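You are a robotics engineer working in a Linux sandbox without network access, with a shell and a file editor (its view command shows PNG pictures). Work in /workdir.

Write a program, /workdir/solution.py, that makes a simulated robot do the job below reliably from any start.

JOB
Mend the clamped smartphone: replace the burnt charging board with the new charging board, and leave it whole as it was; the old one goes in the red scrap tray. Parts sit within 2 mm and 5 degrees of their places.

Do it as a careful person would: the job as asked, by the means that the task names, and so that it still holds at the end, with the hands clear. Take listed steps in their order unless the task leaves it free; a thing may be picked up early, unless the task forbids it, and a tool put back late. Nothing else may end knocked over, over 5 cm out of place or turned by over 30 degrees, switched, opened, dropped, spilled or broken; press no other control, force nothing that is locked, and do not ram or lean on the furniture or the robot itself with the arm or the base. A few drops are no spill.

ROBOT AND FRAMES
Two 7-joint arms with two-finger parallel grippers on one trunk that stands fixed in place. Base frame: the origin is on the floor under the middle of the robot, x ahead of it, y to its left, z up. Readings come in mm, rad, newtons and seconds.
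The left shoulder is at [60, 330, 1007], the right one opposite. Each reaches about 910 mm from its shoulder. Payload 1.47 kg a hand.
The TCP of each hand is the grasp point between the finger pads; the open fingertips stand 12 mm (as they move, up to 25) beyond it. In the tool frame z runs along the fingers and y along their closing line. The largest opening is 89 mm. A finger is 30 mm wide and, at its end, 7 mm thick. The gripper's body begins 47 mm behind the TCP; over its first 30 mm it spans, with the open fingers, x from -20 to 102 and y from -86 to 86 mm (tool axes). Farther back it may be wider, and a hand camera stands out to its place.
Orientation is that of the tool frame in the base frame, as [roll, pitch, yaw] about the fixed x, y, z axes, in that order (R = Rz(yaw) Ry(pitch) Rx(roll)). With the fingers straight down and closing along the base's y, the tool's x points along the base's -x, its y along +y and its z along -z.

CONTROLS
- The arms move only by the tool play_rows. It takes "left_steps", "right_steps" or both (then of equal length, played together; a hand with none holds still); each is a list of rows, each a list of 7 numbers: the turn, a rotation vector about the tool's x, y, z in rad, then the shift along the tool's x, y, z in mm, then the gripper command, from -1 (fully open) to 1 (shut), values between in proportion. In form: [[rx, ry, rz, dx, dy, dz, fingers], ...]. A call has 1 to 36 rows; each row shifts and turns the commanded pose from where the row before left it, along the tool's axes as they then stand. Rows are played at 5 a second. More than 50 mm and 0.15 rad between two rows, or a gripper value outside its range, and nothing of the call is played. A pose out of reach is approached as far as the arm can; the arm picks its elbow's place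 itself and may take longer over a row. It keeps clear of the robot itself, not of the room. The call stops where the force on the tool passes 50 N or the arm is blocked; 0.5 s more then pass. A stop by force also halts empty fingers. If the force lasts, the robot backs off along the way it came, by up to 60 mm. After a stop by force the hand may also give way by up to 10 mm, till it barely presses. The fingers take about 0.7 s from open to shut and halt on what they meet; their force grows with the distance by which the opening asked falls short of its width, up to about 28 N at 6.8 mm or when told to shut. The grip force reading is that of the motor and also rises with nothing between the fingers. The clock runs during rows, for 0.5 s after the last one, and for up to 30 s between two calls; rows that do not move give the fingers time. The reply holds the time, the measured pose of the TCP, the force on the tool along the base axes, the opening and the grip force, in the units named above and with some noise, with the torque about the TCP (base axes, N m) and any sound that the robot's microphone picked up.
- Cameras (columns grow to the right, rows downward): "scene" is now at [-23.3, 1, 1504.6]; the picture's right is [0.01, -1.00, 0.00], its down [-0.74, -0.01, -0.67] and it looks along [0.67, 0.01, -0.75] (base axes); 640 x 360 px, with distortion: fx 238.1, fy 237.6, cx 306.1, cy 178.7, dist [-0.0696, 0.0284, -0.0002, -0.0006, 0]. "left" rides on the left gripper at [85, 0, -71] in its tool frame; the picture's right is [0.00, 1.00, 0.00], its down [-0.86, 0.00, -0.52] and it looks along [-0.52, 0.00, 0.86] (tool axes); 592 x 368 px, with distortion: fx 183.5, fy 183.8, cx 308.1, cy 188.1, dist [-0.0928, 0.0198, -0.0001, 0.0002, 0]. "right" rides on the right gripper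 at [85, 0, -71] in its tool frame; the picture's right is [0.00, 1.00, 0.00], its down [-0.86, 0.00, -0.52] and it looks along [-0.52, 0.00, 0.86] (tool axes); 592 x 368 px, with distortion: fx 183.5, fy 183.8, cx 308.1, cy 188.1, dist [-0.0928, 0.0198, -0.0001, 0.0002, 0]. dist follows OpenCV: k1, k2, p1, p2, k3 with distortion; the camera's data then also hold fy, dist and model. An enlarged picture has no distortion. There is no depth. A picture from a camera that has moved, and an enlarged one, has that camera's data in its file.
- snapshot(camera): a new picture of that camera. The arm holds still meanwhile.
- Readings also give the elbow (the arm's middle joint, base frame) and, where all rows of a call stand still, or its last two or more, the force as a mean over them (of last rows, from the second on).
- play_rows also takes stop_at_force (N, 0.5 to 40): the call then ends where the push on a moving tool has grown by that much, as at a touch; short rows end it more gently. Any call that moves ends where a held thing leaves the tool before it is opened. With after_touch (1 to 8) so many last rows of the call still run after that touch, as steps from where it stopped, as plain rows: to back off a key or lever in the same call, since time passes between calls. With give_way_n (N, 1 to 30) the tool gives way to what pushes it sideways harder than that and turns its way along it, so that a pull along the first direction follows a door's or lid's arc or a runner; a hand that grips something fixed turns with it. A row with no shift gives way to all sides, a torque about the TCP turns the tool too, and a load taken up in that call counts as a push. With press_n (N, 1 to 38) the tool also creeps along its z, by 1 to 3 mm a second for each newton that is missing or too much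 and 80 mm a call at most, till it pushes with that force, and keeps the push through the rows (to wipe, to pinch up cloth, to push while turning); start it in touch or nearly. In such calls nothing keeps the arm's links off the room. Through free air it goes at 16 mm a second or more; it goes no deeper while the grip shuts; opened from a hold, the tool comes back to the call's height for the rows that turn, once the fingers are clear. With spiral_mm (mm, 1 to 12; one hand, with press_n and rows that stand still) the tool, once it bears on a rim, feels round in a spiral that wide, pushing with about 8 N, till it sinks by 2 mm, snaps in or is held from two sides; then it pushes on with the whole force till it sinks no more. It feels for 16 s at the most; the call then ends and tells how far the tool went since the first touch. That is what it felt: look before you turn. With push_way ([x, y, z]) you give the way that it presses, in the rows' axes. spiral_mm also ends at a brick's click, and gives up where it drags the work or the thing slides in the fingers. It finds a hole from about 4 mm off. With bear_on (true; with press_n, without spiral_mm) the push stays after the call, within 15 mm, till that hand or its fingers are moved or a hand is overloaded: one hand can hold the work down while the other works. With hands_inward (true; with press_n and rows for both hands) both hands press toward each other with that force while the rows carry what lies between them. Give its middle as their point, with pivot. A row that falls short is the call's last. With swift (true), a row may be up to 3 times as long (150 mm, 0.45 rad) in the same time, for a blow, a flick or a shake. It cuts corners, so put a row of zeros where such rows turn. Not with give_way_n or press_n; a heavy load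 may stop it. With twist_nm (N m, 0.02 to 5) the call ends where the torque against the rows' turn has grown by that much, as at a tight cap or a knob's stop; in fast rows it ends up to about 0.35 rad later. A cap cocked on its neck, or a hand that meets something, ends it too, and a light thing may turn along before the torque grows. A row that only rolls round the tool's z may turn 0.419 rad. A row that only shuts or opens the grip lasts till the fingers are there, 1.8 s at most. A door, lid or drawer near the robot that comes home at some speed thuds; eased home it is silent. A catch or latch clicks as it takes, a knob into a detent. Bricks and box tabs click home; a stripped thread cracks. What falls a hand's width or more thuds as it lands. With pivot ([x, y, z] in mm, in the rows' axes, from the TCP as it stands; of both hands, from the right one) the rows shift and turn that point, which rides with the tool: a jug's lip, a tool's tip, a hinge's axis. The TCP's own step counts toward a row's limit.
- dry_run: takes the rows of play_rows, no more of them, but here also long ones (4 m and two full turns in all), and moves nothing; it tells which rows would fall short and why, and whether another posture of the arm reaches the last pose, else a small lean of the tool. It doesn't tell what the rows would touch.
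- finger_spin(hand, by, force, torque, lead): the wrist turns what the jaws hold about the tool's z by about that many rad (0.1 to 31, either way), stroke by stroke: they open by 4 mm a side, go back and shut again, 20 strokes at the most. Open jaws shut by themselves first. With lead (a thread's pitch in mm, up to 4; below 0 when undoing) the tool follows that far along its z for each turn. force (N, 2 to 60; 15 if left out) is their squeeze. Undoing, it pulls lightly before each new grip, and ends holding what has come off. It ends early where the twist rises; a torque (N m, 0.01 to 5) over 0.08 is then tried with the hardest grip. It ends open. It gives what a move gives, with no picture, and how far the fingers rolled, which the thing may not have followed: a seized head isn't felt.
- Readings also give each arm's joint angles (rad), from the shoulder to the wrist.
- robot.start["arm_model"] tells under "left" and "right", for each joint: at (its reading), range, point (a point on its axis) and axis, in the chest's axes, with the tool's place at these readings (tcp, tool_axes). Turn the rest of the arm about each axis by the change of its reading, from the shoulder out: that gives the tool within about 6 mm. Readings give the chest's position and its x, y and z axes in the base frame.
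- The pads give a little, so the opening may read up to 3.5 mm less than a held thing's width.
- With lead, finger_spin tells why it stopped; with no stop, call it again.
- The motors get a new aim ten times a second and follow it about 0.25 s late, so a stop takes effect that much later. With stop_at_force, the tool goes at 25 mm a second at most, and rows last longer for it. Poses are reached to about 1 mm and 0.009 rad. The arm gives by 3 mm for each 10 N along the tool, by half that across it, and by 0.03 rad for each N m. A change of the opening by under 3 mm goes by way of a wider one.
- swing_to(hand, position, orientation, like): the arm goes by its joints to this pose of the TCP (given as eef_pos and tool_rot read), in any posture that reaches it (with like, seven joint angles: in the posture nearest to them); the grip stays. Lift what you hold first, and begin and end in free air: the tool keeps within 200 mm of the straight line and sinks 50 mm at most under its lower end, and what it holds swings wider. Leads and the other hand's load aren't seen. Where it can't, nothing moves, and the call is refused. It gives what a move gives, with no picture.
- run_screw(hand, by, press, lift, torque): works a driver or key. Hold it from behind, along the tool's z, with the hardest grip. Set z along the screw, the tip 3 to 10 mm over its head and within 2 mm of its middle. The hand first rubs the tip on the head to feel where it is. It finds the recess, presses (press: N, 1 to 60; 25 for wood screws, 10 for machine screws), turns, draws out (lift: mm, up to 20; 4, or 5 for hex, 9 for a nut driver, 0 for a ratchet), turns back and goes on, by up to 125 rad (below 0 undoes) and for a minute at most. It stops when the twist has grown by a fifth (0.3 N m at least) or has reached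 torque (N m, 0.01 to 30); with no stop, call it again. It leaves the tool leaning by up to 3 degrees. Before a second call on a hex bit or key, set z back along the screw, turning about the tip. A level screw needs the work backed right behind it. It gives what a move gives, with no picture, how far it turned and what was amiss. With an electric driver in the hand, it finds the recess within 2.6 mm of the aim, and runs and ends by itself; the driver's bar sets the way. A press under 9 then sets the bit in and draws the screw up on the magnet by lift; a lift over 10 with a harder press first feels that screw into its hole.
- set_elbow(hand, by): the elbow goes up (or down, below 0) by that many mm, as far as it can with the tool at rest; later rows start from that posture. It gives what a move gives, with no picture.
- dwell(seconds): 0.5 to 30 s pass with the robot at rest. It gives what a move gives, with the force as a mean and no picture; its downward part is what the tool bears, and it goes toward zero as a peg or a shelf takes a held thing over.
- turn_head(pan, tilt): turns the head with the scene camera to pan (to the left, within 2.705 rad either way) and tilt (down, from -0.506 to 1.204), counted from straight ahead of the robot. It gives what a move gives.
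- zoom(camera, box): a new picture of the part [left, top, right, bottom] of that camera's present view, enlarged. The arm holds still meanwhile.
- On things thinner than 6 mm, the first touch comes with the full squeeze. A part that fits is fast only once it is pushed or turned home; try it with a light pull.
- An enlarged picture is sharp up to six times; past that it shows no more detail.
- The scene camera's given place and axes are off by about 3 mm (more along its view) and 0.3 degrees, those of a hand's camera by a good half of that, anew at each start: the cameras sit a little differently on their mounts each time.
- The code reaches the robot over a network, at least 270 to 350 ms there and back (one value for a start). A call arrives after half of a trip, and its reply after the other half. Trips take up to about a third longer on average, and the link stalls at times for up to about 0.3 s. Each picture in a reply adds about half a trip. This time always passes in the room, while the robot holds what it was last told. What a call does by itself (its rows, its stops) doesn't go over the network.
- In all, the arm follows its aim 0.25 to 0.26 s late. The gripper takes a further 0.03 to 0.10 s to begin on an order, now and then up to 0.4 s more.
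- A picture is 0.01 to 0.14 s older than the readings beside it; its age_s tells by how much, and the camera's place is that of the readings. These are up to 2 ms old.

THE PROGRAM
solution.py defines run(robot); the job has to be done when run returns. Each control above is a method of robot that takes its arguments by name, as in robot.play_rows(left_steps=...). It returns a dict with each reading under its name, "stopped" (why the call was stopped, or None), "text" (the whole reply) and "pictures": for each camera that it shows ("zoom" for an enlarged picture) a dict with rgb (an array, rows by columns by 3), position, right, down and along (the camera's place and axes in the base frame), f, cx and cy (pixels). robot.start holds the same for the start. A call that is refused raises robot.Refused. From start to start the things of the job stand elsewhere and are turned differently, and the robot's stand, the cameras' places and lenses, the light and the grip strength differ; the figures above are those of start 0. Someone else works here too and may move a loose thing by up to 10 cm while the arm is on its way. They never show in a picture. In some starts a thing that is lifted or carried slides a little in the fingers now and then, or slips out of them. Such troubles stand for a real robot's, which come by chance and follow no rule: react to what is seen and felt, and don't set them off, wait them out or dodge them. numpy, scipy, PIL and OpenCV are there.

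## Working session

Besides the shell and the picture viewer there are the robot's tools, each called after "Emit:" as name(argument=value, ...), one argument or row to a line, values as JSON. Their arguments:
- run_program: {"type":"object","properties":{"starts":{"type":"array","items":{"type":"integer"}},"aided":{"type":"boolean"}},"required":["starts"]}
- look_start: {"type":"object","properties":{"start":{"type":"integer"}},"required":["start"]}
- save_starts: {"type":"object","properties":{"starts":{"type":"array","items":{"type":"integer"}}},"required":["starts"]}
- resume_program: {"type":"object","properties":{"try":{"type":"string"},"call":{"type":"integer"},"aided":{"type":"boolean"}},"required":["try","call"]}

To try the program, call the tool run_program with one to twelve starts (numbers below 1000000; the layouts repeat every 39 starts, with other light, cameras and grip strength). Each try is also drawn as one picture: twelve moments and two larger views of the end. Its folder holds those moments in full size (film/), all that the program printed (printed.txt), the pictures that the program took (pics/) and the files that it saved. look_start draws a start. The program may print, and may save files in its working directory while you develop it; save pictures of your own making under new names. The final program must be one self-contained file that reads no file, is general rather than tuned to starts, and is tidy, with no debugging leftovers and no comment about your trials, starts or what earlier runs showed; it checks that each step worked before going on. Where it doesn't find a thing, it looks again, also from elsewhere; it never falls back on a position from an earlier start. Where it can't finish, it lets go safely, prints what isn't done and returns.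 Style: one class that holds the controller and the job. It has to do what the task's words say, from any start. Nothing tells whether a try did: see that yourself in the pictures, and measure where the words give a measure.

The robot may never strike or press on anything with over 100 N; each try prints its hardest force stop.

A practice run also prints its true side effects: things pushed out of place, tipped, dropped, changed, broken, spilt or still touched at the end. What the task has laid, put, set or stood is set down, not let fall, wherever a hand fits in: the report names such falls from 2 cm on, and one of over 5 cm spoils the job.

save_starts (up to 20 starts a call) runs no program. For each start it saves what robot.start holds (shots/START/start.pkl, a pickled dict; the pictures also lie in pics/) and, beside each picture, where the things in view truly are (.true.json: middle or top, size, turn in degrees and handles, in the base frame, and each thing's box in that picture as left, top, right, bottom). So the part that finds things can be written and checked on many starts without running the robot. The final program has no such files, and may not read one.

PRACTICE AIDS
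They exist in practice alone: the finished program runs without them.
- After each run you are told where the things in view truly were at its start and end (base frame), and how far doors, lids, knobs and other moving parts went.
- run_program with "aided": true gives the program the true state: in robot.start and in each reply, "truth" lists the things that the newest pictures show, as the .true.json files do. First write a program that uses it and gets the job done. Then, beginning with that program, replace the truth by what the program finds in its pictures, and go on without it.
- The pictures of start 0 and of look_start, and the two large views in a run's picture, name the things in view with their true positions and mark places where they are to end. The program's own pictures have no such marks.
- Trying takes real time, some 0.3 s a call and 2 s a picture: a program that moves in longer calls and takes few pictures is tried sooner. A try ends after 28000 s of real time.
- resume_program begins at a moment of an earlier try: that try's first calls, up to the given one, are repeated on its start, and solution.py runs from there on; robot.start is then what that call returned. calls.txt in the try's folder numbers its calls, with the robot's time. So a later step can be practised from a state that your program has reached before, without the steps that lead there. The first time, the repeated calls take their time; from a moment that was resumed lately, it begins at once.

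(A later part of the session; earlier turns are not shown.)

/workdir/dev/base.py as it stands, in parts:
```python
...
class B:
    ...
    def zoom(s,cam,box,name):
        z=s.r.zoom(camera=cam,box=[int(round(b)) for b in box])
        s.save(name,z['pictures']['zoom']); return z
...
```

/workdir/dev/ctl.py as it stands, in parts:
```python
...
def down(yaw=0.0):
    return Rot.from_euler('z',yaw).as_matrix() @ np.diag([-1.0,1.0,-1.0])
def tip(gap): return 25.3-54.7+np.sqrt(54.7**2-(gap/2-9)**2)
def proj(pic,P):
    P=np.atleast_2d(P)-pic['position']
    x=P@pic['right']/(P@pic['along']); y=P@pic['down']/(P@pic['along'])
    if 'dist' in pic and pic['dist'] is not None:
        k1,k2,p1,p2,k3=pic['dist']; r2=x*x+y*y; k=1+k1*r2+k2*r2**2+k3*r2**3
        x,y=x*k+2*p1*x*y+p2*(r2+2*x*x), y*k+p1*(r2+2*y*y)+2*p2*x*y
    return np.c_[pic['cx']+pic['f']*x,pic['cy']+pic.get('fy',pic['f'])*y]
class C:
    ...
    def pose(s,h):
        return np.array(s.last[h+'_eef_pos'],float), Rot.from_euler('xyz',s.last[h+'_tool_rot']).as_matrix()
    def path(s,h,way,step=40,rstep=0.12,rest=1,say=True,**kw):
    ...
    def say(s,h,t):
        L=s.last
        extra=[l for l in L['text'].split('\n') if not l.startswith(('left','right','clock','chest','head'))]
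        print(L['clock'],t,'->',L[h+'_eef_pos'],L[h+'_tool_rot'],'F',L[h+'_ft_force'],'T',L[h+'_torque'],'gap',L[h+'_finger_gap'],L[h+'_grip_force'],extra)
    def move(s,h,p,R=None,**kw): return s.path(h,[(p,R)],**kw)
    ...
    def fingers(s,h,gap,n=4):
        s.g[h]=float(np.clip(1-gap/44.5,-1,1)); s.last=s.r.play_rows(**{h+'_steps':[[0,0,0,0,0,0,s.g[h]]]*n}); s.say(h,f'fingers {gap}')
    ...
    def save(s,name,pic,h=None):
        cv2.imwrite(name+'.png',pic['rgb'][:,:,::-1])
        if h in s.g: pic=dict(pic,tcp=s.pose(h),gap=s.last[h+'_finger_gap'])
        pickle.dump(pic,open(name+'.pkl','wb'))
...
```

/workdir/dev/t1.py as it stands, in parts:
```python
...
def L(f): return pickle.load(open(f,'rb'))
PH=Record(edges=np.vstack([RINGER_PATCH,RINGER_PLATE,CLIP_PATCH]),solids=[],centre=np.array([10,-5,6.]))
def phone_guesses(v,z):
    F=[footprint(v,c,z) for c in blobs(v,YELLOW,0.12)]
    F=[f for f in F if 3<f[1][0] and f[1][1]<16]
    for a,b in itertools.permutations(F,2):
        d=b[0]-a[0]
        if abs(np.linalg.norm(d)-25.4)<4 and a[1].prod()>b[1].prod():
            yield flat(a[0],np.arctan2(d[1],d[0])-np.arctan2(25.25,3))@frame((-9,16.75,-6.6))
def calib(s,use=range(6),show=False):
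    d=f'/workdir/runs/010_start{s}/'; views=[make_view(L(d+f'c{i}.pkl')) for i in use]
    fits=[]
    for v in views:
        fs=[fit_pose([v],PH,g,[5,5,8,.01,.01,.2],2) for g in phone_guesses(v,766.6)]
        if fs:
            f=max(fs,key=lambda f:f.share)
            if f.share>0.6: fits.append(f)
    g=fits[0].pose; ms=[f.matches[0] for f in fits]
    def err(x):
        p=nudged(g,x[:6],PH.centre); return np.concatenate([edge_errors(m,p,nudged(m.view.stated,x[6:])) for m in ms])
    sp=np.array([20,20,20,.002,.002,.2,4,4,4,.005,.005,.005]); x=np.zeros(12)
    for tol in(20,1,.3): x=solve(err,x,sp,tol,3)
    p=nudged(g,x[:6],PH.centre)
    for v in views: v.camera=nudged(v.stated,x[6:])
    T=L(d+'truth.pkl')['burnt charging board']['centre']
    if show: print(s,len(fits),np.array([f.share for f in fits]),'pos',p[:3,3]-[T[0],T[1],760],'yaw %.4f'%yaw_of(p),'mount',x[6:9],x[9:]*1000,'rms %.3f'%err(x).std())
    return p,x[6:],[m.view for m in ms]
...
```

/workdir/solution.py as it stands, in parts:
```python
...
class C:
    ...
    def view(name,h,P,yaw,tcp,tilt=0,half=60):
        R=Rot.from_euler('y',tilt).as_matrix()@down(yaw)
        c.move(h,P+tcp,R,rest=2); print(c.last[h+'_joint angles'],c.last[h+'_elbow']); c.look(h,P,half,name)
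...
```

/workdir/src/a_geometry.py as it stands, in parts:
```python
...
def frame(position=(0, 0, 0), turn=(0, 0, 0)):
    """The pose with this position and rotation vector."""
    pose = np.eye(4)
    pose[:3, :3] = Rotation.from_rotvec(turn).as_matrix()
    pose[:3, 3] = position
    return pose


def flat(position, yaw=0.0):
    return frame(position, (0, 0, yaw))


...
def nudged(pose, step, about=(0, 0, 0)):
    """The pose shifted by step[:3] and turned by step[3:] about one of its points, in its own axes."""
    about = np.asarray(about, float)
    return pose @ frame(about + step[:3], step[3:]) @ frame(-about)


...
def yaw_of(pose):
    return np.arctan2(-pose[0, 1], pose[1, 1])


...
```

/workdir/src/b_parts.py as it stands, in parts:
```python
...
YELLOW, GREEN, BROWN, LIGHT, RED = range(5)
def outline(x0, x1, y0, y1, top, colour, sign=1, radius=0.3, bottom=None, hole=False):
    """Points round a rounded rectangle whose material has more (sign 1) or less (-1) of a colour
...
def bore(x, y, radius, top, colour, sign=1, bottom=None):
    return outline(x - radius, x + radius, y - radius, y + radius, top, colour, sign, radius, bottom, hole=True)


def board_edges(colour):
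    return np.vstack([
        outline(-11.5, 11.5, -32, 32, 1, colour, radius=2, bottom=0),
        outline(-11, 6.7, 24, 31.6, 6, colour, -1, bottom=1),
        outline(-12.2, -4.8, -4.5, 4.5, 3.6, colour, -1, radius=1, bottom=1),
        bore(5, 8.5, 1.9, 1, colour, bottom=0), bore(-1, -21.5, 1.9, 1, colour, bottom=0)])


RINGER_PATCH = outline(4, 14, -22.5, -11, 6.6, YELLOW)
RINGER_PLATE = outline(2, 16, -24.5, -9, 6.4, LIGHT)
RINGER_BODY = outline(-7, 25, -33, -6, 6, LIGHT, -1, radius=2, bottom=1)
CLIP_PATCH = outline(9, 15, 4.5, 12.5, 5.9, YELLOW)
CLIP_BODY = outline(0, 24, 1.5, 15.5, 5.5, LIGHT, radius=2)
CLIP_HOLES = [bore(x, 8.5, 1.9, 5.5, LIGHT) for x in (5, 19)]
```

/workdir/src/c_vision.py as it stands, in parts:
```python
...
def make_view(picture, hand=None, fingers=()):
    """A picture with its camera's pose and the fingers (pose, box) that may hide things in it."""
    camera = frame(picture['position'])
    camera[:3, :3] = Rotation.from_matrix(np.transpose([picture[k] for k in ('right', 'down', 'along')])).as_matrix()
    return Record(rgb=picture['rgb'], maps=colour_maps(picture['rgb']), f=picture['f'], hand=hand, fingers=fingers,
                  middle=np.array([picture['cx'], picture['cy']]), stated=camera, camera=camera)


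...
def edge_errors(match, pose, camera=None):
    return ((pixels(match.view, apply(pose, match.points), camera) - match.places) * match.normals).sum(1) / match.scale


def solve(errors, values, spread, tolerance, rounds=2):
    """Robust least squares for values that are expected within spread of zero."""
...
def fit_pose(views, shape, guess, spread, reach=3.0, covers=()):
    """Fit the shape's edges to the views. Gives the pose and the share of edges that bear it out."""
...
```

View /workdir/m.png

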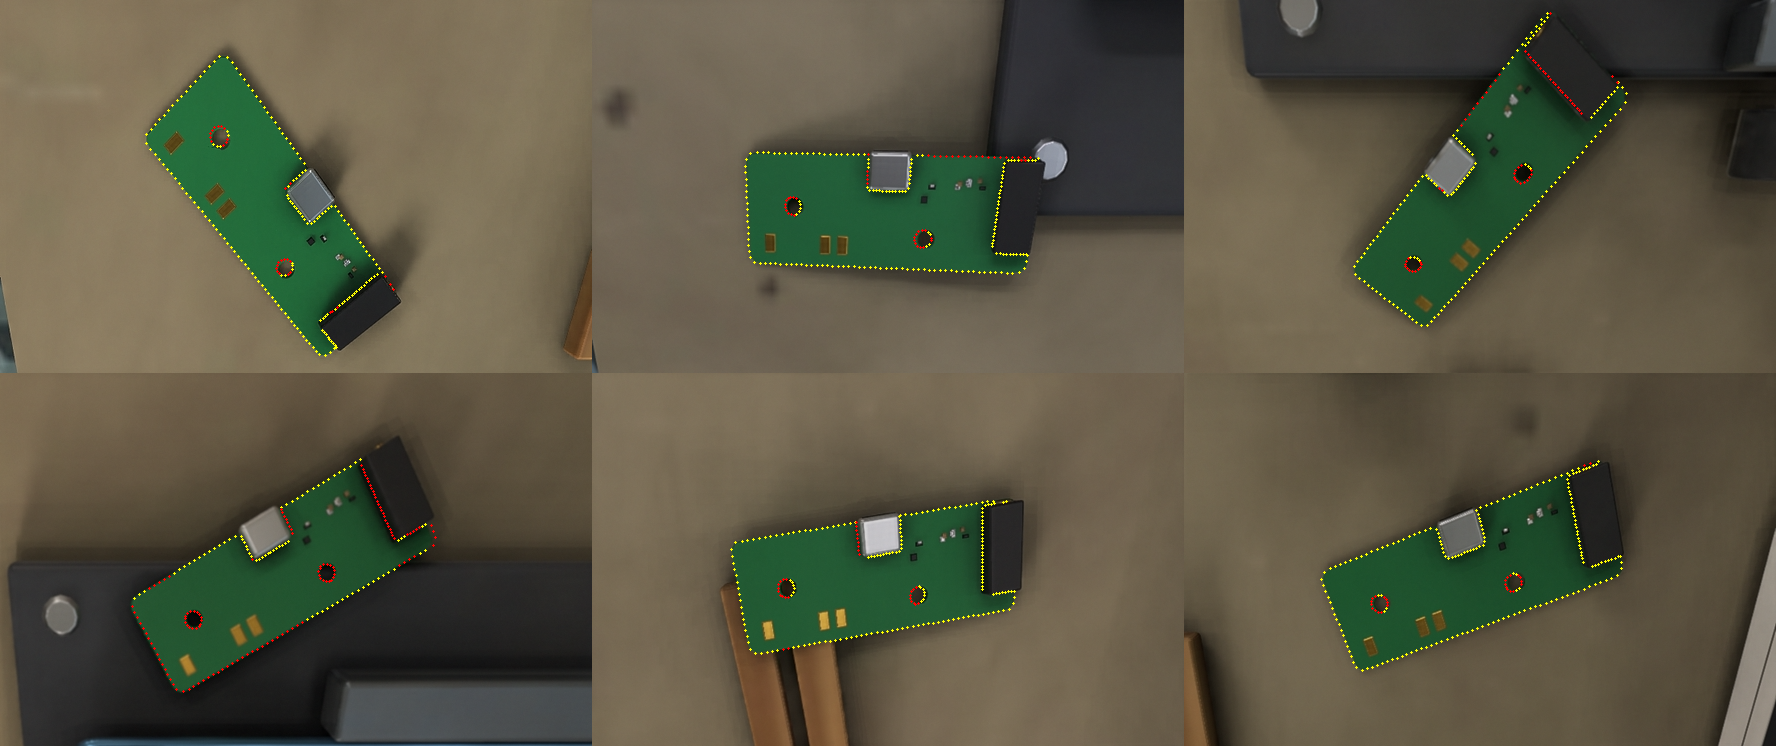

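```bash
cd /workdir && cat > dev/kin.py <<'E'
import pickle,numpy as np
from scipy.spatial.transform import Rotation as Rot
from scipy.optimize import least_squares
np.set_printoptions(suppress=True,precision=2,linewidth=200)
M=pickle.load(open('/workdir/shots/0/start.pkl','rb'))['arm_model']
def fk(h,q):
    m=M[h]; T=np.eye(4); el=None
    for i,(a,p,ax) in enumerate(zip(m['at'],m['point'],m['axis'])):
        if i==3: el=T[:3,:3]@p+T[:3,3]
        R=Rot.from_rotvec(np.array(ax)*(q[i]-a)).as_matrix(); A=np.eye(4);A[:3,:3]=R;A[:3,3]=p-R@p; T=T@A
    return T[:3,:3]@m['tcp']+T[:3,3]+[0,0,1007], T[:3,:3]@np.array(m['tool_axes']).T, el+[0,0,1007]
def ik(h,p,yaw,q0):
    R=Rot.from_euler('z',yaw).as_matrix()@np.diag([-1.,1,-1])
    def e(q):
        a,b,_=fk(h,q); return np.r_[(a-p)/100,Rot.from_matrix(R.T@b).as_rotvec(),0.01*(q[2]-q0[2])]
    s=least_squares(e,q0); return s.x,fk(h,s.x)[2],np.abs(s.fun[:6]).max()
if __name__=='__main__':
    print(M['left']['axis'],M['left']['range'],M['left']['point'])
    for h,sg in(('right',-1),('left',1)):
        for j3 in(1.1,0.6,0,-0.6):
            for p in([380,sg*380,1050],[620,sg*60,800],[600,sg*330,800],[700,sg*50,790]):
                print(h,p,*ik(h,np.array(p),sg*np.pi/2,np.array([-.3,.8,j3,1.6,-.5*j3,1.2,-0.8])))
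E
python dev/kin.py | cut -c1-150 | sed 's/e-[0-9]*$//'
```

```text
[[0.0, 0.0, -1.0], [0.6576, 0.7534, 0.0], [0.1205, -0.1051, -0.9871], [0.4722, 0.8807, -0.0362], [-0.8207, 0.4543, 0.3466], [0.4843, 0.8749, -0.0001],
right [380, -380, 1050] [-1.64 -1.14  0.83  2.22  0.77  1.81 -2.55] [ 115.34  -81.36 1161.08] 1.4897718195848909
right [620, -60, 800] [-0.28  1.07  1.1   1.47 -0.99  1.21 -0.61] [ 330.87 -360.14 1126.76] 4.911271389573813
right [600, -330, 800] [-0.93  0.83  1.1   1.89 -0.89  1.02 -1.01] [ 236.26 -489.55 1186.17] 2.2737367544323206
right [700, -50, 790] [-0.03  1.3   1.1   0.9  -1.06  1.39 -0.81] [ 350.1  -291.34 1061.51] 6.612731340283062
right [380, -380, 1050] [-0.98 -0.68  0.6   2.28  0.37  1.46 -2.1 ] [   0.57 -188.04 1261.83] 8.526512829121202
right [620, -60, 800] [-0.    0.8   0.6   1.52 -0.51  0.98 -0.83] [ 300.37 -301.08 1180.23] 3.4106051316484808
right [600, -330, 800] [-0.55  0.54  0.6   1.93 -0.42  0.8  -1.29] [ 235.73 -402.85 1235.98] 3.10776613332564
right [700, -50, 790] [ 0.13  1.12  0.6   0.94 -0.57  1.22 -0.94] [ 336.96 -264.85 1094.6 ] 3.662989911390468
right [380, -380, 1050] [-0.15 -0.53 -0.    2.29  0.    1.38 -1.73] [ -41.87 -314.08 1286.27] 2.2737367544323206
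right [620, -60, 800] [ 0.45  0.7   0.    1.54  0.    0.9  -1.12] [ 265.91 -230.62 1197.66] 4.547473508864641
right [600, -330, 800] [ 0.    0.45 -0.    1.95  0.    0.74 -1.57] [ 235.72 -329.91 1247.3 ] 1.1368683772161603
right [700, -50, 790] [ 0.41  1.04 -0.    0.96  0.    1.14 -1.16] [ 315.78 -218.   1110.23] 1.2320583664404694
right [380, -380, 1050] [ 0.67 -0.68 -0.6   2.28 -0.37  1.46 -1.35] [ -39.86 -447.11 1261.82] 1.1210090633539949
right [620, -60, 800] [ 0.9   0.8  -0.6   1.52  0.51  0.98 -1.41] [ 232.24 -159.8  1180.16] 7.958078640513123
right [600, -330, 800] [ 0.55  0.54 -0.6   1.93  0.42  0.8  -1.85] [ 235.72 -256.97 1235.93] 2.2737367544323206
right [700, -50, 790] [ 0.7   1.12 -0.6   0.94  0.57  1.22 -1.38] [ 295.75 -170.69 1094.52] 8.229790182667784
left [380, 380, 1050] [-1.64 -1.14  0.83  2.22  0.77  1.81 -2.55] [ 115.32   81.42 1161.11] 1.4917774891062011
left [620, 60, 800] [-0.28  1.07  1.1   1.47 -0.99  1.21 -0.61] [ 330.83  360.2  1126.73] 6.389200279954821
left [600, 330, 800] [-0.93  0.83  1.1   1.89 -0.89  1.02 -1.01] [ 236.19  489.61 1186.12] 2.2737367544323206
left [700, 50, 790] [-0.03  1.3   1.1   0.9  -1.06  1.39 -0.81] [ 350.06  291.35 1061.49] 6.71890347803128
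left [380, 380, 1050] [-0.98 -0.68  0.6   2.28  0.37  1.46 -2.1 ] [   0.58  188.06 1261.8 ] 7.901235221652314
left [620, 60, 800] [-0.    0.8   0.6   1.52 -0.51  0.98 -0.83] [ 300.34  301.19 1180.22] 2.2737367544323206
left [600, 330, 800] [-0.55  0.54  0.6   1.93 -0.42  0.8  -1.29] [ 235.66  402.94 1235.96] 3.1328340810432565
left [700, 50, 790] [ 0.13  1.12  0.6   0.94 -0.57  1.22 -0.94] [ 336.94  264.93 1094.58] 3.7846348277525975
left [380, 380, 1050] [-0.16 -0.53  0.    2.29 -0.    1.38 -1.73] [ -41.87  314.09 1286.23] 1.1368683772161603
left [620, 60, 800] [ 0.45  0.7  -0.    1.54 -0.    0.9  -1.12] [ 265.88  230.75 1197.69] 2.2737367544323206
left [600, 330, 800] [-0.    0.45 -0.    1.95 -0.    0.74 -1.57] [ 235.64  330.01 1247.31] 1.1368683772161603
left [700, 50, 790] [ 0.41  1.04  0.    0.96 -0.    1.14 -1.16] [ 315.77  218.11 1110.26] 1.23505969895632
left [380, 380, 1050] [ 0.67 -0.68 -0.6   2.28 -0.37  1.46 -1.35] [ -39.87  447.04 1261.81] 6.655227480223402
left [620, 60, 800] [ 0.9   0.8  -0.6   1.52  0.51  0.98 -1.41] [ 232.22  159.91 1180.23] 7.958078640513123
left [600, 330, 800] [ 0.55  0.54 -0.6   1.93  0.42  0.8  -1.85] [ 235.65  257.07 1235.98] 3.4106051316484808
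left [700, 50, 790] [ 0.7   1.12 -0.6   0.94  0.57  1.22 -1.38] [ 295.74  170.77 1094.61] 8.096776582533494
```

```bash
cd /workdir && cat dev/ctl.py > solution.py && cat >> solution.py <<'E'
def run(robot):
    c=C(robot)
    T={t['name']:t for t in robot.start['truth']}
    ph=np.array(T['burnt charging board']['centre'])*[1,1,0]+[0,0,760]
    def J(h,t): print(t,h,c.last['clock'],c.last[h+'_eef_pos'],c.last[h+'_joint angles'],c.last[h+'_elbow'],c.last['stopped'])
    for h,s in(('left',1),('right',-1)):
        J(h,'start')
        R=down(s*np.pi/2); p=[440.,s*240.,1030.]
        try:
            c.last=robot.swing_to(hand=h,position=p,orientation=[float(x) for x in Rot.from_matrix(R).as_euler('xyz')],like=[-0.7,0.5,0.9,2.1,-0.5,1.5,-1.0])
        except robot.Refused as e: print('refused',e)
        c.aim[h]=c.pose(h); c.aim[h]=(np.array(p),R); J(h,'swung')
        c.move(h,[380,s*380,1050],say=False); J(h,'park')
    robot.snapshot(camera='scene')
    for h,s in(('right',-1),('left',1)):
        c.move(h,[500,s*150,1010],say=False); J(h,'entry')
        c.fingers(h,0)
        q=np.array([560,s*60.,0])
        c.move(h,q+[0,0,800],say=False); J(h,'low')
        c.move(h,q+[0,0,771],say=False)
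        for k in range(2):
            c.move(h,q+[0,0,758],stop_at_force=3,step=1.5,rest=0)
            print('table',c.pose(h)[0][2]-tip(c.last[h+'_finger_gap']))
            c.last=robot.dwell(seconds=1); c.say(h,'dwell')
            c.move(h,q+[0,0,769],say=False)
        c.move(h,q+[0,0,820],say=False); c.fingers(h,70)
        P=ph+[10,-6,5]
        d=P[:2]-[60,s*330]; far=max(0,np.linalg.norm(d)-690); off=-d/np.linalg.norm(d)*far
        for i,y in enumerate((0,np.pi/2,np.pi,1.5*np.pi,np.pi,np.pi/2)):
            c.move(h,P+[*off,55],down(s*y),say=False,rest=1); J(h,f'yaw {y:.1f}')
            for k in range(2):
                p0=c.pose(h)[0]
                if k==0: z=c.last=robot.snapshot(camera=h); pic=z['pictures'][h]
                else:
                    u=proj(pic,P)[0]; z=c.last=robot.zoom(camera=h,box=[int(b) for b in (u[0]-60,max(0,u[1]-37),u[0]+60,u[1]+37)]); pic=z['pictures']['zoom']; c.save(f'{h}{i}',pic,h)
                p,R=c.pose(h); print('   ',p-p0,R.T@(pic['position']-p),1000*R.T@pic['along'],1000*R.T@pic['right'])
        c.move(h,[500,s*150,1010],say=False); c.move(h,[380,s*380,1050],say=False); J(h,'park')
    for k in range(20): print()
E
```

```text
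(no output)
```

Emit:
run_program(
  starts=[15,4],
  aided=true,
)

```text
start 15: the program crashed; ended at 39 s after 19 calls; force stops 0; side effects: none; picture: runs/011_start15/film.png
truly, at the start (base frame, mm): new charging board middle [700.0, -68.0, 748.0], turned 38.0 degrees; steel flex clip middle [682.0, -151.0, 764.0], turned -90.0 degrees; black ringer module middle [679.0, -179.0, 764.0], turned -90.0 degrees; burnt charging board middle [670.0, -160.0, 763.0], turned -90.0 degrees; scrap top [720.0, 110.0, 744.0], turned -90.0 degrees; board rest middle [700.0, -350.0, 744.0], turned -90.0 degrees
truly, at the end (base frame, mm): new charging board middle [700.0, -68.0, 748.0], turned 38.0 degrees; steel flex clip middle [682.0, -151.0, 764.0], turned -90.0 degrees; black ringer module middle [679.0, -179.0, 764.0], turned -90.0 degrees; burnt charging board middle [670.0, -160.0, 763.0], turned -90.0 degrees; scrap top [720.0, 110.0, 744.0], turned -90.0 degrees; board rest middle [700.0, -350.0, 744.0], turned -90.0 degrees; phone leaflet middle [911.0, -157.0, 882.0], turned -91.0 degrees; red scrap tray middle [720.0, 110.0, 750.0], turned -90.0 degrees; battery drawer middle [739.0, 392.0, 1017.0], slid to -0.0 (shut 0.0, open 115.0); sim tray drawer middle [739.0, 392.0, 955.0], slid to 0.0 (shut 0.0, open 115.0); sub board drawer middle [739.0, 492.0, 1017.0], slid to 0.0 (shut 0.0, open 115.0); motor drawer middle [739.0, 492.0, 955.0], slid to -0.0 (shut 0.0, open 115.0); lens drawer middle [739.0, 392.0, 893.0], slid to 0.0 (shut 0.0, open 115.0); shield drawer middle [739.0, 492.0, 893.0], slid to -0.0 (shut 0.0, open 115.0); top spares cabinet drawer middle [630.0, 550.0, 744.0], slid to 0.0 (shut 0.0, open 445.0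)
truly, parts that move: battery drawer slides from 0 (shut) to 115 (open) mm: -0 at the start, -0 to -0 on the way, -0 at the end; sim tray drawer slides from 0 (shut) to 115 (open) mm: 0 at the start, 0 to 0 on the way, 0 at the end; lens drawer slides from 0 (shut) to 115 (open) mm: 0 at the start, 0 to 0 on the way, 0 at the end; sub board drawer slides from 0 (shut) to 115 (open) mm: 0 at the start, 0 to 0 on the way, 0 at the end; motor drawer slides from 0 (shut) to 115 (open) mm: -0 at the start, -0 to -0 on the way, -0 at the end; shield drawer slides from 0 (shut) to 115 (open) mm: -0 at the start, -0 to -0 on the way, -0 at the end; top spares cabinet drawer slides from 0 (shut) to 445 (open) mm: 0 at the start, 0 to 0 on the way, 0 at the end
-0.051, 1.388, -1.684] [-51.1, 332.5, 1284.4] None
start right 3.9 [436.7, -307.1, 1003.3] [-1.148, -0.675, 0.962, 2.238, 0.55, 1.367, 2.71] [31.6, -165.7, 1255.3] None
swung right 9.5 [440.1, -240.0, 1030.2] [0.077, -0.302, 0.134, 2.166, 0.045, 1.274, -1.379] [20.1, -323.9, 1303.2] None
park right 11.3 [381.4, -380.2, 1047.5] [-0.028, -0.531, -0.101, 2.299, -0.047, 1.37, -1.676] [-43.3, -332.8, 1286.1] None
entry right 14.9 [500.9, -148.9, 1010.9] [0.169, -0.003, 0.22, 1.918, 0.003, 1.225, -1.183] [107.4, -310.6, 1299.1] None
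17.9 fingers 0 -> [500.9, -148.9, 1010.9] [3.14, -0.003, 1.571] F [-0.1, 0.1, 0.8] T [0.02, 0.04, 0.02] gap 0.1 22.9 []
low right 20.1 [558.8, -60.6, 800.7] [0.293, 0.539, 0.225, 1.822, -0.159, 0.796, -0.972] [242.5, -262.8, 1231.0] None
23.5 to [560. -60. 758.] -> [559.7, -59.8, 764.5] [3.14, -0.002, 1.571] F [-0.5, -0.1, -0.2] T [0.0, -0.01, 0.01] gap 0.1 22.8 ["stopped in row 7 (right hand): the force on the tool changed by as much as was asked; the commanded pose now lies on the row's line, as far along as the tool got"]
table 739.9371655674018
25.3 dwell -> [559.7, -59.8, 764.5] [3.14, -0.003, 1.571] F [0.1, -0.5, -0.6] T [-0.03, 0.03, 0.02] gap 0.1 22.9 []
28.4 to [560. -60. 758.] -> [560.8, -60.7, 764.4] [3.14, -0.002, 1.571] F [-0.6, 0.3, 0.3] T [-0.01, 0.01, -0.03] gap 0.1 22.7 ["stopped in row 6 (right hand): the force on the tool changed by as much as was asked; the commanded pose now lies on the row's line, as far along as the tool got"]
table 739.8371655674018
30.2 dwell -> [559.8, -59.9, 764.4] [3.14, -0.003, 1.571] F [0.9, 0.8, 0.0] T [0.0, 0.0, 0.0] gap 0.1 22.5 []
35.0 fingers 70 -> [557.5, -59.7, 818.5] [3.14, -0.003, 1.571] F [-0.5, -0.1, -0.5] T [0.0, 0.01, 0.02] gap 69.9 0.0 []
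yaw 0.0 right 38.8 [678.6, -166.5, 820.6] [-0.079, 0.791, 0.471, 1.407, -0.384, 1.035, -2.672] [300.9, -324.3, 1177.8] None
Traceback (most recent call last):
  File "solution.py", line 112, in run
    p,R=c.pose(h); print('   ',p-p0,R.T@(pic['position']-p),1000*R.T@pic['along'],1000*R.T@pic['right'])
        ~~~~~~^^^
  File "solution.py", line 24, in pose
    return np.array(s.last[h+'_eef_pos'],float), Rot.from_euler('xyz',s.last[h+'_tool_rot']).as_matrix()
                    ~~~~~~^^^^^^^^^^^^^^
KeyError: 'right_eef_pos'

start 4: the program crashed; ended at 37 s after 19 calls; force stops 0; side effects: none; picture: runs/011_start4/film.png
truly, at the start (base frame, mm): new charging board middle [655.0, -159.0, 750.0], turned 7.0 degrees; steel flex clip middle [682.0, 49.0, 764.0], turned -90.0 degrees; black ringer module middle [679.0, 21.0, 764.0], turned -90.0 degrees; burnt charging board middle [670.0, 40.0, 763.0], turned -90.0 degrees; scrap top [720.0, 310.0, 744.0], turned -90.0 degrees; board rest middle [698.0, -124.0, 744.0], turned -127.0 degrees
truly, at the end (base frame, mm): new charging board middle [655.0, -159.0, 750.0], turned 7.0 degrees; steel flex clip middle [682.0, 49.0, 764.0], turned -90.0 degrees; black ringer module middle [679.0, 21.0, 764.0], turned -90.0 degrees; burnt charging board middle [670.0, 40.0, 763.0], turned -90.0 degrees; scrap top [720.0, 310.0, 744.0], turned -90.0 degrees; board rest middle [698.0, -124.0, 744.0], turned -127.0 degrees; phone leaflet middle [914.0, 30.0, 882.0], turned -90.0 degrees; red scrap tray middle [720.0, 310.0, 750.0], turned -90.0 degrees; battery drawer middle [739.0, 592.0, 1017.0], slid to -0.0 (shut 0.0, open 115.0); sim tray drawer middle [739.0, 592.0, 955.0], slid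 to 0.0 (shut 0.0, open 115.0); lens drawer middle [739.0, 592.0, 893.0], slid to 0.0 (shut 0.0, open 115.0)
truly, parts that move: battery drawer slides from 0 (shut) to 115 (open) mm: -0 at the start, -0 to -0 on the way, -0 at the end; sim tray drawer slides from 0 (shut) to 115 (open) mm: 0 at the start, 0 to 0 on the way, 0 at the end; lens drawer slides from 0 (shut) to 115 (open) mm: 0 at the start, 0 to 0 on the way, 0 at the end
, -0.539, -0.103, 2.3, -0.051, 1.377, -1.676] [-48.2, 335.7, 1282.9] None
start right 4.2 [475.4, -127.3, 1029.6] [0.382, -0.056, 0.07, 1.923, 0.003, 1.274, -2.691] [90.9, -314.6, 1301.2] None
swung right 6.8 [439.6, -240.2, 1029.8] [0.093, -0.304, 0.12, 2.169, 0.038, 1.271, -1.374] [21.1, -328.8, 1300.1] None
park right 8.8 [380.8, -381.3, 1049.2] [-0.012, -0.534, -0.113, 2.297, -0.058, 1.374, -1.672] [-45.5, -334.9, 1283.7] None
entry right 12.0 [501.5, -148.8, 1009.8] [0.185, 0.0, 0.204, 1.918, 0.0, 1.223, -1.182] [107.0, -310.4, 1298.2] None
14.3 fingers 0 -> [501.3, -149.2, 1009.8] [3.14, 0.0, 1.571] F [-0.1, 0.3, -0.1] T [0.02, 0.0, -0.02] gap 0.0 23.3 []
low right 16.6 [560.2, -59.0, 797.1] [0.307, 0.552, 0.213, 1.812, -0.155, 0.794, -0.972] [245.3, -263.3, 1230.2] None
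20.1 to [560. -60. 758.] -> [559.5, -59.8, 764.3] [3.14, 0.0, 1.571] F [0.0, 0.0, -0.2] T [0.0, 0.0, -0.01] gap 0.0 22.9 ["stopped in row 7 (right hand): the force on the tool changed by as much as was asked; the commanded pose now lies on the row's line, as far along as the tool got"]
table 739.7454821168792
22.1 dwell -> [559.5, -59.8, 764.3] [3.14, 0.0, 1.571] F [0.3, -0.5, 0.9] T [0.02, -0.01, -0.01] gap 0.0 22.8 []
25.4 to [560. -60. 758.] -> [560.1, -59.4, 764.5] [3.14, 0.0, 1.571] F [-0.3, 0.0, 0.2] T [0.01, -0.01, -0.01] gap 0.0 22.9 ["stopped in row 6 (right hand): the force on the tool changed by as much as was asked; the commanded pose now lies on the row's line, as far along as the tool got"]
table 739.9454821168792
27.3 dwell -> [560.1, -59.4, 764.5] [3.14, 0.0, 1.571] F [0.3, -1.0, 0.4] T [0.01, 0.03, -0.02] gap 0.0 22.6 []
32.4 fingers 70 -> [559.1, -61.3, 822.3] [3.14, 0.0, 1.571] F [0.3, 0.6, -0.1] T [0.01, 0.01, 0.02] gap 70.0 0.0 []
yaw 0.0 right 36.3 [654.1, 20.1, 820.5] [0.288, 1.004, 0.466, 1.019, -0.421, 1.203, -2.429] [313.2, -228.2, 1126.5] None
Traceback (most recent call last):
  File "solution.py", line 112, in run
    p,R=c.pose(h); print('   ',p-p0,R.T@(pic['position']-p),1000*R.T@pic['along'],1000*R.T@pic['right'])
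        ~~~~~~^^^
  File "solution.py", line 24, in pose
    return np.array(s.last[h+'_eef_pos'],float), Rot.from_euler('xyz',s.last[h+'_tool_rot']).as_matrix()
                    ~~~~~~^^^^^^^^^^^^^^
KeyError: 'right_eef_pos'
```

```bash
cd /workdir && python - <<'E'
s=open('solution.py').read()
s=s.replace("z=c.last=robot.snapshot","z=robot.snapshot").replace("z=c.last=robot.zoom","z=robot.zoom")
s=s.replace("p,R=c.pose(h); print('   ',p-p0","c.last=robot.play_rows(**{h+'_steps':[[0,0,0,0,0,0,c.g[h]]]}); p,R=c.pose(h); print('   ',p-p0")
s=s.replace("for k in range(20): print()","for k in range(60): print(' '*40)")
open('solution.py','w').write(s)
E
```

```text
(no output)
```

Emit:
run_program(
  starts=[0],
  aided=true,
)

```text
start 0: the program ran to its end; ended at 149 s after 93 calls; force stops 0; side effects: none; picture: runs/012_start0/film.png
truly, at the start (base frame, mm): new charging board middle [566.0, -270.0, 743.0], turned 131.0 degrees; steel flex clip middle [632.0, -51.0, 764.0], turned -90.0 degrees; black ringer module middle [629.0, -79.0, 764.0], turned -90.0 degrees; burnt charging board middle [620.0, -60.0, 763.0], turned -90.0 degrees; scrap top [670.0, 210.0, 744.0], turned -90.0 degrees; red scrap tray middle [670.0, 210.0, 750.0], turned -90.0 degrees; board rest middle [650.0, -250.0, 744.0], turned -90.0 degrees; battery drawer middle [689.0, 492.0, 1017.0], slid to -0.0 (shut 0.0, open 115.0); sim tray drawer middle [689.0, 492.0, 955.0], slid to 0.0 (shut 0.0, open 115.0)
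truly, at the end (base frame, mm): new charging board middle [566.0, -270.0, 743.0], turned 131.0 degrees; steel flex clip middle [632.0, -51.0, 764.0], turned -90.0 degrees; black ringer module middle [629.0, -79.0, 764.0], turned -90.0 degrees; burnt charging board middle [620.0, -60.0, 763.0], turned -90.0 degrees; scrap top [670.0, 210.0, 744.0], turned -90.0 degrees; battery drawer middle [689.0, 492.0, 1017.0], slid to -0.0 (shut 0.0, open 115.0); sim tray drawer middle [689.0, 492.0, 955.0], slid to 0.0 (shut 0.0, open 115.0); lens drawer middle [689.0, 492.0, 893.0], slid to 0.0 (shut 0.0, open 115.0); board rest middle [650.0, -250.0, 744.0], turned -90.0 degrees; white lead middle [610.0, -596.0, 742.0]
truly, parts that move: battery drawer slides from 0 (shut) to 115 (open) mm: -0 at the start, -0 to -0 on the way, -0 at the end; sim tray drawer slides from 0 (shut) to 115 (open) mm: 0 at the start, 0 to 0 on the way, 0 at the end; lens drawer slides from 0 (shut) to 115 (open) mm: 0 at the start, 0 to 0 on the way, 0 at the end; motor drawer slides from 0 (shut) to 115 (open) mm: -0 at the start, -0 to -0 on the way, -0 at the end; shield drawer slides from 0 (shut) to 115 (open) mm: -0 at the start, -0 to -0 on the way, -0 at the end
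77, -1.667] [-44.4, 337.4, 1285.2] None
```

```bash
cd /workdir && grep -v "^ *$" runs/012_start0/printed.txt | grep -v -E "dwell|stopped in|fingers" | cut -c1-140
```

```text
start left 0.0 [442.9, 133.7, 1011.5] [0.717, -0.161, -0.229, 2.082, -0.038, 1.216, -2.635] [69.6, 336.2, 1305.7] None
swung left 2.3 [440.2, 240.3, 1030.0] [0.094, -0.3, 0.119, 2.166, 0.04, 1.274, -1.372] [24.2, 326.3, 1300.2] None
park left 4.2 [379.5, 380.0, 1049.6] [-0.01, -0.538, -0.113, 2.297, -0.056, 1.379, -1.669] [-42.7, 335.0, 1282.1] None
start right 4.2 [423.2, -187.1, 1024.9] [1.417, -0.497, -0.86, 2.162, -0.38, 1.337, -2.428] [82.6, -444.0, 1280.1] None
swung right 6.7 [440.3, -240.4, 1030.0] [0.079, -0.302, 0.133, 2.166, 0.042, 1.272, -1.375] [22.6, -326.0, 1301.6] None
park right 8.6 [380.1, -380.0, 1050.4] [-0.023, -0.538, -0.103, 2.295, -0.052, 1.379, -1.672] [-41.8, -332.0, 1286.6] None
entry right 11.5 [500.3, -149.7, 1010.0] [0.173, -0.005, 0.216, 1.923, 0.0, 1.222, -1.183] [107.8, -308.2, 1298.1] None
low right 16.1 [559.5, -59.4, 800.0] [0.298, 0.545, 0.223, 1.817, -0.162, 0.798, -0.967] [242.0, -261.9, 1232.1] None
table 739.8454821168792
table 739.7454821168792
yaw 0.0 right 35.4 [629.7, -67.2, 820.3] [0.061, 0.752, 0.497, 1.484, -0.4, 1.007, -2.478] [291.8, -291.0, 1191.6] None
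    [-0.2  0.1  0.1] [ 84.58  -0.42 -71.75] [-516.23    1.93  856.45] [  4.   999.99   0.1 ]
    [0. 0. 0.] [ 84.58  -0.42 -71.75] [-516.24    1.73  856.45] [  3.8  999.99   0.2 ]
yaw 1.6 right 42.5 [629.4, -66.8, 820.4] [0.267, 0.7, 0.216, 1.489, -0.164, 0.972, -1.044] [278.5, -260.2, 1197.8] None
    [ 0.   0.1 -0.1] [ 84.54   0.22 -71.63] [-517.01    0.1   855.97] [   2.69 1000.01    1.51]
    [0. 0. 0.] [ 84.64   0.22 -71.63] [-517.01    0.2   855.97] [   2.89 1000.01    1.51]
yaw 3.1 right 49.5 [629.8, -66.3, 820.0] [0.487, 0.689, -0.072, 1.492, 0.058, 0.96, 0.396] [262.5, -225.3, 1201.1] None
    [0. 0. 0.] [ 85.5    0.56 -71.6 ] [-517.8     1.63  855.5 ] [   3.5  1000.01    0.21]
    [0. 0. 0.] [ 85.5    0.66 -71.5 ] [-518.      1.73  855.4 ] [   3.7  1000.01    0.21]
yaw 4.7 right 56.6 [629.8, -66.1, 820.4] [0.73, 0.728, -0.394, 1.485, 0.312, 0.99, 1.827] [245.9, -192.2, 1191.7] None
    [0. 0. 0.] [ 85.66  -0.33 -71.67] [-516.58    1.45  856.24] [  3.7  999.99   0.49]
    [0. 0. 0.] [ 85.56  -0.33 -71.67] [-516.59    1.45  856.14] [  3.9  999.99   0.68]
yaw 3.1 right 63.7 [629.5, -66.1, 820.1] [0.504, 0.689, -0.091, 1.496, 0.066, 0.958, 0.4] [259.5, -223.9, 1200.3] None
    [0.  0.1 0. ] [ 85.32   0.72 -71.54] [-517.46    1.39  855.76] [   3.51 1000.      0.5 ]
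    [0. 0. 0.] [ 85.32   0.72 -71.54] [-517.36    1.28  855.76] [   3.21 1000.      0.5 ]
yaw 1.6 right 70.8 [629.7, -66.6, 820.5] [0.265, 0.702, 0.22, 1.487, -0.166, 0.974, -1.044] [276.8, -259.8, 1198.1] None
    [-0.2  0.1 -0.1] [ 84.34   0.66 -71.73] [-517.91    0.27  855.47] [   3.09 1000.01    1.61]
    [0. 0. 0.] [ 84.34   0.56 -71.73] [-518.01    0.17  855.47] [   2.89 1000.01    1.61]
park right 78.9 [379.7, -382.6, 1050.0] [-0.047, -0.534, -0.091, 2.295, -0.045, 1.379, -1.686] [-45.3, -330.2, 1285.1] None
entry left 81.3 [499.8, 148.3, 1010.3] [0.188, -0.007, 0.202, 1.923, 0.002, 1.222, -1.182] [107.9, 308.7, 1299.2] None
low left 85.9 [558.6, 59.2, 799.7] [0.307, 0.543, 0.213, 1.82, -0.152, 0.794, -0.976] [244.1, 260.3, 1231.0] None
table 739.9454821168792
table 739.8454821168792
yaw 0.0 left 105.1 [626.2, -63.5, 820.8] [0.356, 1.0, 0.475, 1.028, -0.426, 1.197, -2.353] [305.6, 211.9, 1126.6] None
    [-0.4  0.  -0.2] [ 85.3   -1.59 -69.5 ] [-516.7    0.2  856.1] [   2.91 1000.      1.49]
    [0. 0. 0.] [ 85.2   -1.49 -69.7 ] [-517.1    0.4  855.9] [   3.41 1000.      1.59]
yaw 1.6 left 112.2 [626.3, -63.3, 820.4] [0.489, 0.958, 0.215, 1.042, -0.192, 1.157, -0.878] [292.2, 195.3, 1134.6] None
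    [-0.1 -0.1 -0.3] [ 86.17  -0.17 -70.01] [-516.76    2.58  856.08] [   2.9  1000.     -1.29]
    [0.  0.  0.1] [ 86.27  -0.07 -69.81] [-516.76    2.58  856.08] [   2.6  1000.     -1.49]
yaw 3.1 left 119.2 [626.2, -63.8, 820.1] [0.635, 0.951, -0.051, 1.038, 0.047, 1.154, 0.588] [279.0, 174.6, 1137.0] None
    [0.1 0.1 0.1] [ 85.2    1.42 -69.9 ] [-518.01    0.89  855.41] [   3.3  1000.01    0.89]
    [0. 0. 0.] [ 85.2    1.52 -69.89] [-518.01    0.79  855.41] [   3.   1000.01    0.89]
yaw 4.7 left 126.3 [626.0, -63.3, 819.8] [0.778, 0.965, -0.312, 1.049, 0.281, 1.159, 2.054] [262.8, 151.8, 1132.5] None
    [ 0.  -0.2  0.3] [ 83.68   0.34 -70.1 ] [-516.36    1.15  856.33] [   4.27 1000.      1.17]
    [0.  0.  0.1] [ 83.68   0.34 -70.1 ] [-516.46    1.05  856.33] [   3.97 1000.      1.17]
yaw 3.1 left 133.3 [626.1, -63.3, 820.3] [0.625, 0.946, -0.031, 1.044, 0.031, 1.148, 0.588] [278.8, 174.0, 1136.6] None
    [ 0.   0.  -0.1] [ 85.2   1.1 -70.3] [-517.19    1.38  855.91] [   2.9  1000.      0.19]
    [0. 0. 0.] [ 85.2   1.1 -70.2] [-517.19    1.48  855.91] [   3.2  1000.      0.19]
yaw 1.6 left 140.4 [626.1, -63.3, 820.9] [0.473, 0.956, 0.243, 1.047, -0.216, 1.157, -0.867] [292.9, 198.3, 1134.5] None
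    [ 0.   0.1 -0.1] [ 86.14   0.2  -70.03] [-516.61    2.55  856.16] [   3.2  1000.01   -1.09]
    [-0.1  0.   0. ] [ 86.14   0.1  -70.03] [-516.61    2.75  856.16] [   3.5  1000.01   -1.09]
park left 148.9 [379.6, 381.9, 1049.6] [-0.005, -0.539, -0.122, 2.297, -0.061, 1.377, -1.667] [-44.4, 337.4, 1285.2] None
```

```bash
cd /workdir && python - <<'E'
s=open('src/b_parts.py').read()
i=s.index('def board_edges')
s=s[:i]+'''def board_edges(colour):
    return np.vstack([
        outline(-11.5, 11.5, -32, 32, 1, colour, radius=2, bottom=0),
        outline(-10.9, 6.8, 24, 31.6, 6, colour, -1, bottom=1),
        outline(-12, -4.8, -4.3, 4.3, 3.7, colour, -1, radius=1, bottom=1),
        bore(5, 9, 1.6, 1, colour, bottom=0), bore(-1, -21, 1.6, 1, colour, bottom=0)])


RINGER_PATCH = outline(4, 14, -22, -10.5, 6.6, YELLOW)
RINGER_PLATE = outline(2, 16, -24, -8.5, 6.4, LIGHT)
RINGER_BODY = outline(-7, 25, -33, -6, 6, LIGHT, -1, radius=2, bottom=1)
CLIP_PATCH = outline(9, 15, 5, 13, 5.9, YELLOW)
CLIP_BODY = outline(0, 24, 1.95, 16.05, 5.7, LIGHT, radius=2)
CLIP_HOLES = [bore(x, 9, 1.75, 5.7, LIGHT) for x in (5, 19)]
'''
open('src/b_parts.py','w').write(s)
E
cat > dev/t6.py <<'E'
import sys;sys.path.insert(0,'dev')
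from t1 import *
PH.edges=np.vstack([RINGER_PATCH,RINGER_PLATE,CLIP_PATCH,CLIP_BODY,*CLIP_HOLES])
a=np.arcsin(0.5172)
MOUNT=frame((85,0,-71)); MOUNT[:3,:3]=np.transpose([(0,1,0),(-np.cos(a),0,-np.sin(a)),(-np.sin(a),0,np.cos(a))])
def tview(p,mount=MOUNT):
    v=make_view(p); v.tool=frame(p['tcp'][0]); v.tool[:3,:3]=p['tcp'][1]; v.stated=v.camera=v.tool@mount; return v
def cal3(s,files,zsp=20,show=True):
    d=f'/workdir/runs/010_start{s}/'; views=[tview(L(f)) for f in files]
    fits=[max([fit_pose([v],PH,g,[5,5,8,.01,.01,.2],2) for g in phone_guesses(v,766.6)],key=lambda f:f.share) for v in views]
    g=fits[0].pose.copy(); g=flat([*g[:2,3],760],yaw_of(g)); ms=[f.matches[0] for f in fits]
    def errs(x):
        p=nudged(g,x[:6],PH.centre); return [edge_errors(m,p,nudged(m.view.stated,x[6:12])) for m in ms]
    err=lambda x:np.concatenate(errs(x))
    sp=np.array([20,20,zsp,.0002,.0002,.2,4,4,4,.005,.005,.005]); x=np.zeros(12)
    for tol in(20,1,.3): x=solve(err,x,sp,tol,3)
    p=nudged(g,x[:6],PH.centre)
    T=L(d+'truth.pkl')['burnt charging board']['centre']
    off=[np.linalg.lstsq(m.normals,e,rcond=None)[0] for m,e in zip(ms,errs(x))]
    if show: print(s,'pos',p[:3,3]-[T[0],T[1],760],'yaw %.4f'%yaw_of(p),'mount',x[6:9],x[9:12]*1000,'rms %.3f'%err(x).std(),np.abs(off).max().round(2))
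    return p,nudged(MOUNT,x[6:]),views
if __name__=='__main__':
  for s in S: cal3(s,[f'runs/010_start{s}/c{i}.pkl' for i in range(6)])
  print('height known, no tilt')
  for s in S: cal3(s,[f'runs/010_start{s}/c{i}.pkl' for i in (0,1,3,4,5)],0.01)
  for h in('right','left'): cal3(0,[f'runs/012_start0/{h}{i}.pkl' for i in range(6)],0.01)
E
python dev/t6.py
```

```text
0 pos [-0.13 -0.06  0.18] yaw -0.0028 mount [ 1.69 -3.78 -2.93] [-2.77 -0.84  2.37] rms 0.105 0.12
2 pos [ 0.02 -0.07  0.21] yaw -0.0038 mount [ 0.07 -1.21 -0.86] [-1.58 -0.46  5.54] rms 0.071 0.03
4 pos [ 0.11 -0.02 -0.51] yaw 0.0012 mount [-1.57 -1.56 -0.98] [-3.1   0.2   2.53] rms 0.158 0.28
6 pos [-0.29 -0.07  0.69] yaw 0.0009 mount [-0.85  2.08  0.55] [ 6.17  1.83 -1.59] rms 0.106 0.12
11 pos [-0.09 -0.06  1.03] yaw 0.0016 mount [1.01 0.01 3.01] [-1.63  2.97  1.02] rms 0.132 0.18
15 pos [0.18 0.71 1.11] yaw -0.0014 mount [2.52 1.39 1.79] [ 7.49 -5.29  1.1 ] rms 0.149 0.2
18 pos [-0.21 -0.04 -0.32] yaw 0.0039 mount [ 1.75  0.24 -0.15] [-1.44 -2.13 -6.64] rms 0.109 0.15
19 pos [ 0.11 -0.14 -1.06] yaw 0.0009 mount [ 1.2   0.75 -1.66] [ 1.09 -4.92 -0.44] rms 0.108 0.2
21 pos [ 0.06  0.02 -0.18] yaw -0.0030 mount [ 0.31 -0.13 -0.26] [-4.11  0.6   6.08] rms 0.110 0.12
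24 pos [ 0.05 -0.1  -0.51] yaw -0.0019 mount [ 1.02 -0.32 -0.4 ] [-0.56 -3.97  2.  ] rms 0.139 0.2
29 pos [-0.02 -0.1   0.48] yaw -0.0010 mount [-0.83  1.28 -2.61] [ 0.61 -2.26  0.91] rms 0.118 0.14
37 pos [ 0.12  0.02 -0.57] yaw -0.0016 mount [-0.42 -1.67  0.59] [-2.22 -2.61  2.74] rms 0.084 0.06
height known, no tilt
0 pos [-0.12 -0.08 -0.  ] yaw -0.0028 mount [ 1.77 -3.87 -2.77] [-2.83 -1.21  2.3 ] rms 0.083 0.11
2 pos [ 0.03 -0.07 -0.  ] yaw -0.0037 mount [ 0.09 -1.33 -0.69] [-1.69 -0.58  5.49] rms 0.064 0.03
4 pos [ 0.06 -0.09 -0.  ] yaw 0.0018 mount [-1.27 -1.28 -1.44] [-2.89 -1.28  1.02] rms 0.146 0.14
6 pos [-0.29 -0.07 -0.  ] yaw 0.0008 mount [-0.85  1.72  1.13] [ 6.14  1.86 -1.58] rms 0.109 0.12
11 pos [-0.11 -0.02 -0.  ] yaw 0.0014 mount [ 0.91 -0.53  3.9 ] [-1.59  3.49  1.17] rms 0.128 0.16
15 pos [ 0.12 -0.23 -0.  ] yaw 0.0000 mount [1.52 0.75 2.66] [ 7.41 -4.92 -0.1 ] rms 0.155 0.2
18 pos [-0.22 -0.01 -0.  ] yaw 0.0037 mount [ 1.65  0.39 -0.45] [-1.46 -1.6  -6.27] rms 0.106 0.14
19 pos [ 0.14 -0.18 -0.  ] yaw 0.0006 mount [ 1.33  1.31 -2.57] [ 1.04 -5.57 -0.8 ] rms 0.084 0.08
21 pos [ 0.06  0.02 -0.  ] yaw -0.0030 mount [ 0.31 -0.05 -0.4 ] [-4.17  0.59  6.08] rms 0.112 0.12
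24 pos [ 0.03 -0.07 -0.  ] yaw -0.0022 mount [ 0.92 -0.06 -0.81] [-0.5  -3.48  2.26] rms 0.117 0.2
29 pos [-0.04 -0.08 -0.  ] yaw -0.0010 mount [-0.9   1.04 -2.18] [ 0.69 -1.92  1.06] rms 0.104 0.14
37 pos [ 0.13 -0.   -0.  ] yaw -0.0015 mount [-0.37 -1.38  0.11] [-2.27 -2.87  2.63] rms 0.069 0.04
0 pos [-0.07  0.06 -0.  ] yaw 0.0004 mount [ 1.37 -3.25 -2.54] [ 1.34  2.57 -0.53] rms 0.100 0.13
0 pos [ 0.04 -0.12  0.  ] yaw -0.0031 mount [0.68 1.54 0.89] [ 4.05 -8.1  -0.35] rms 0.144 0.31
```

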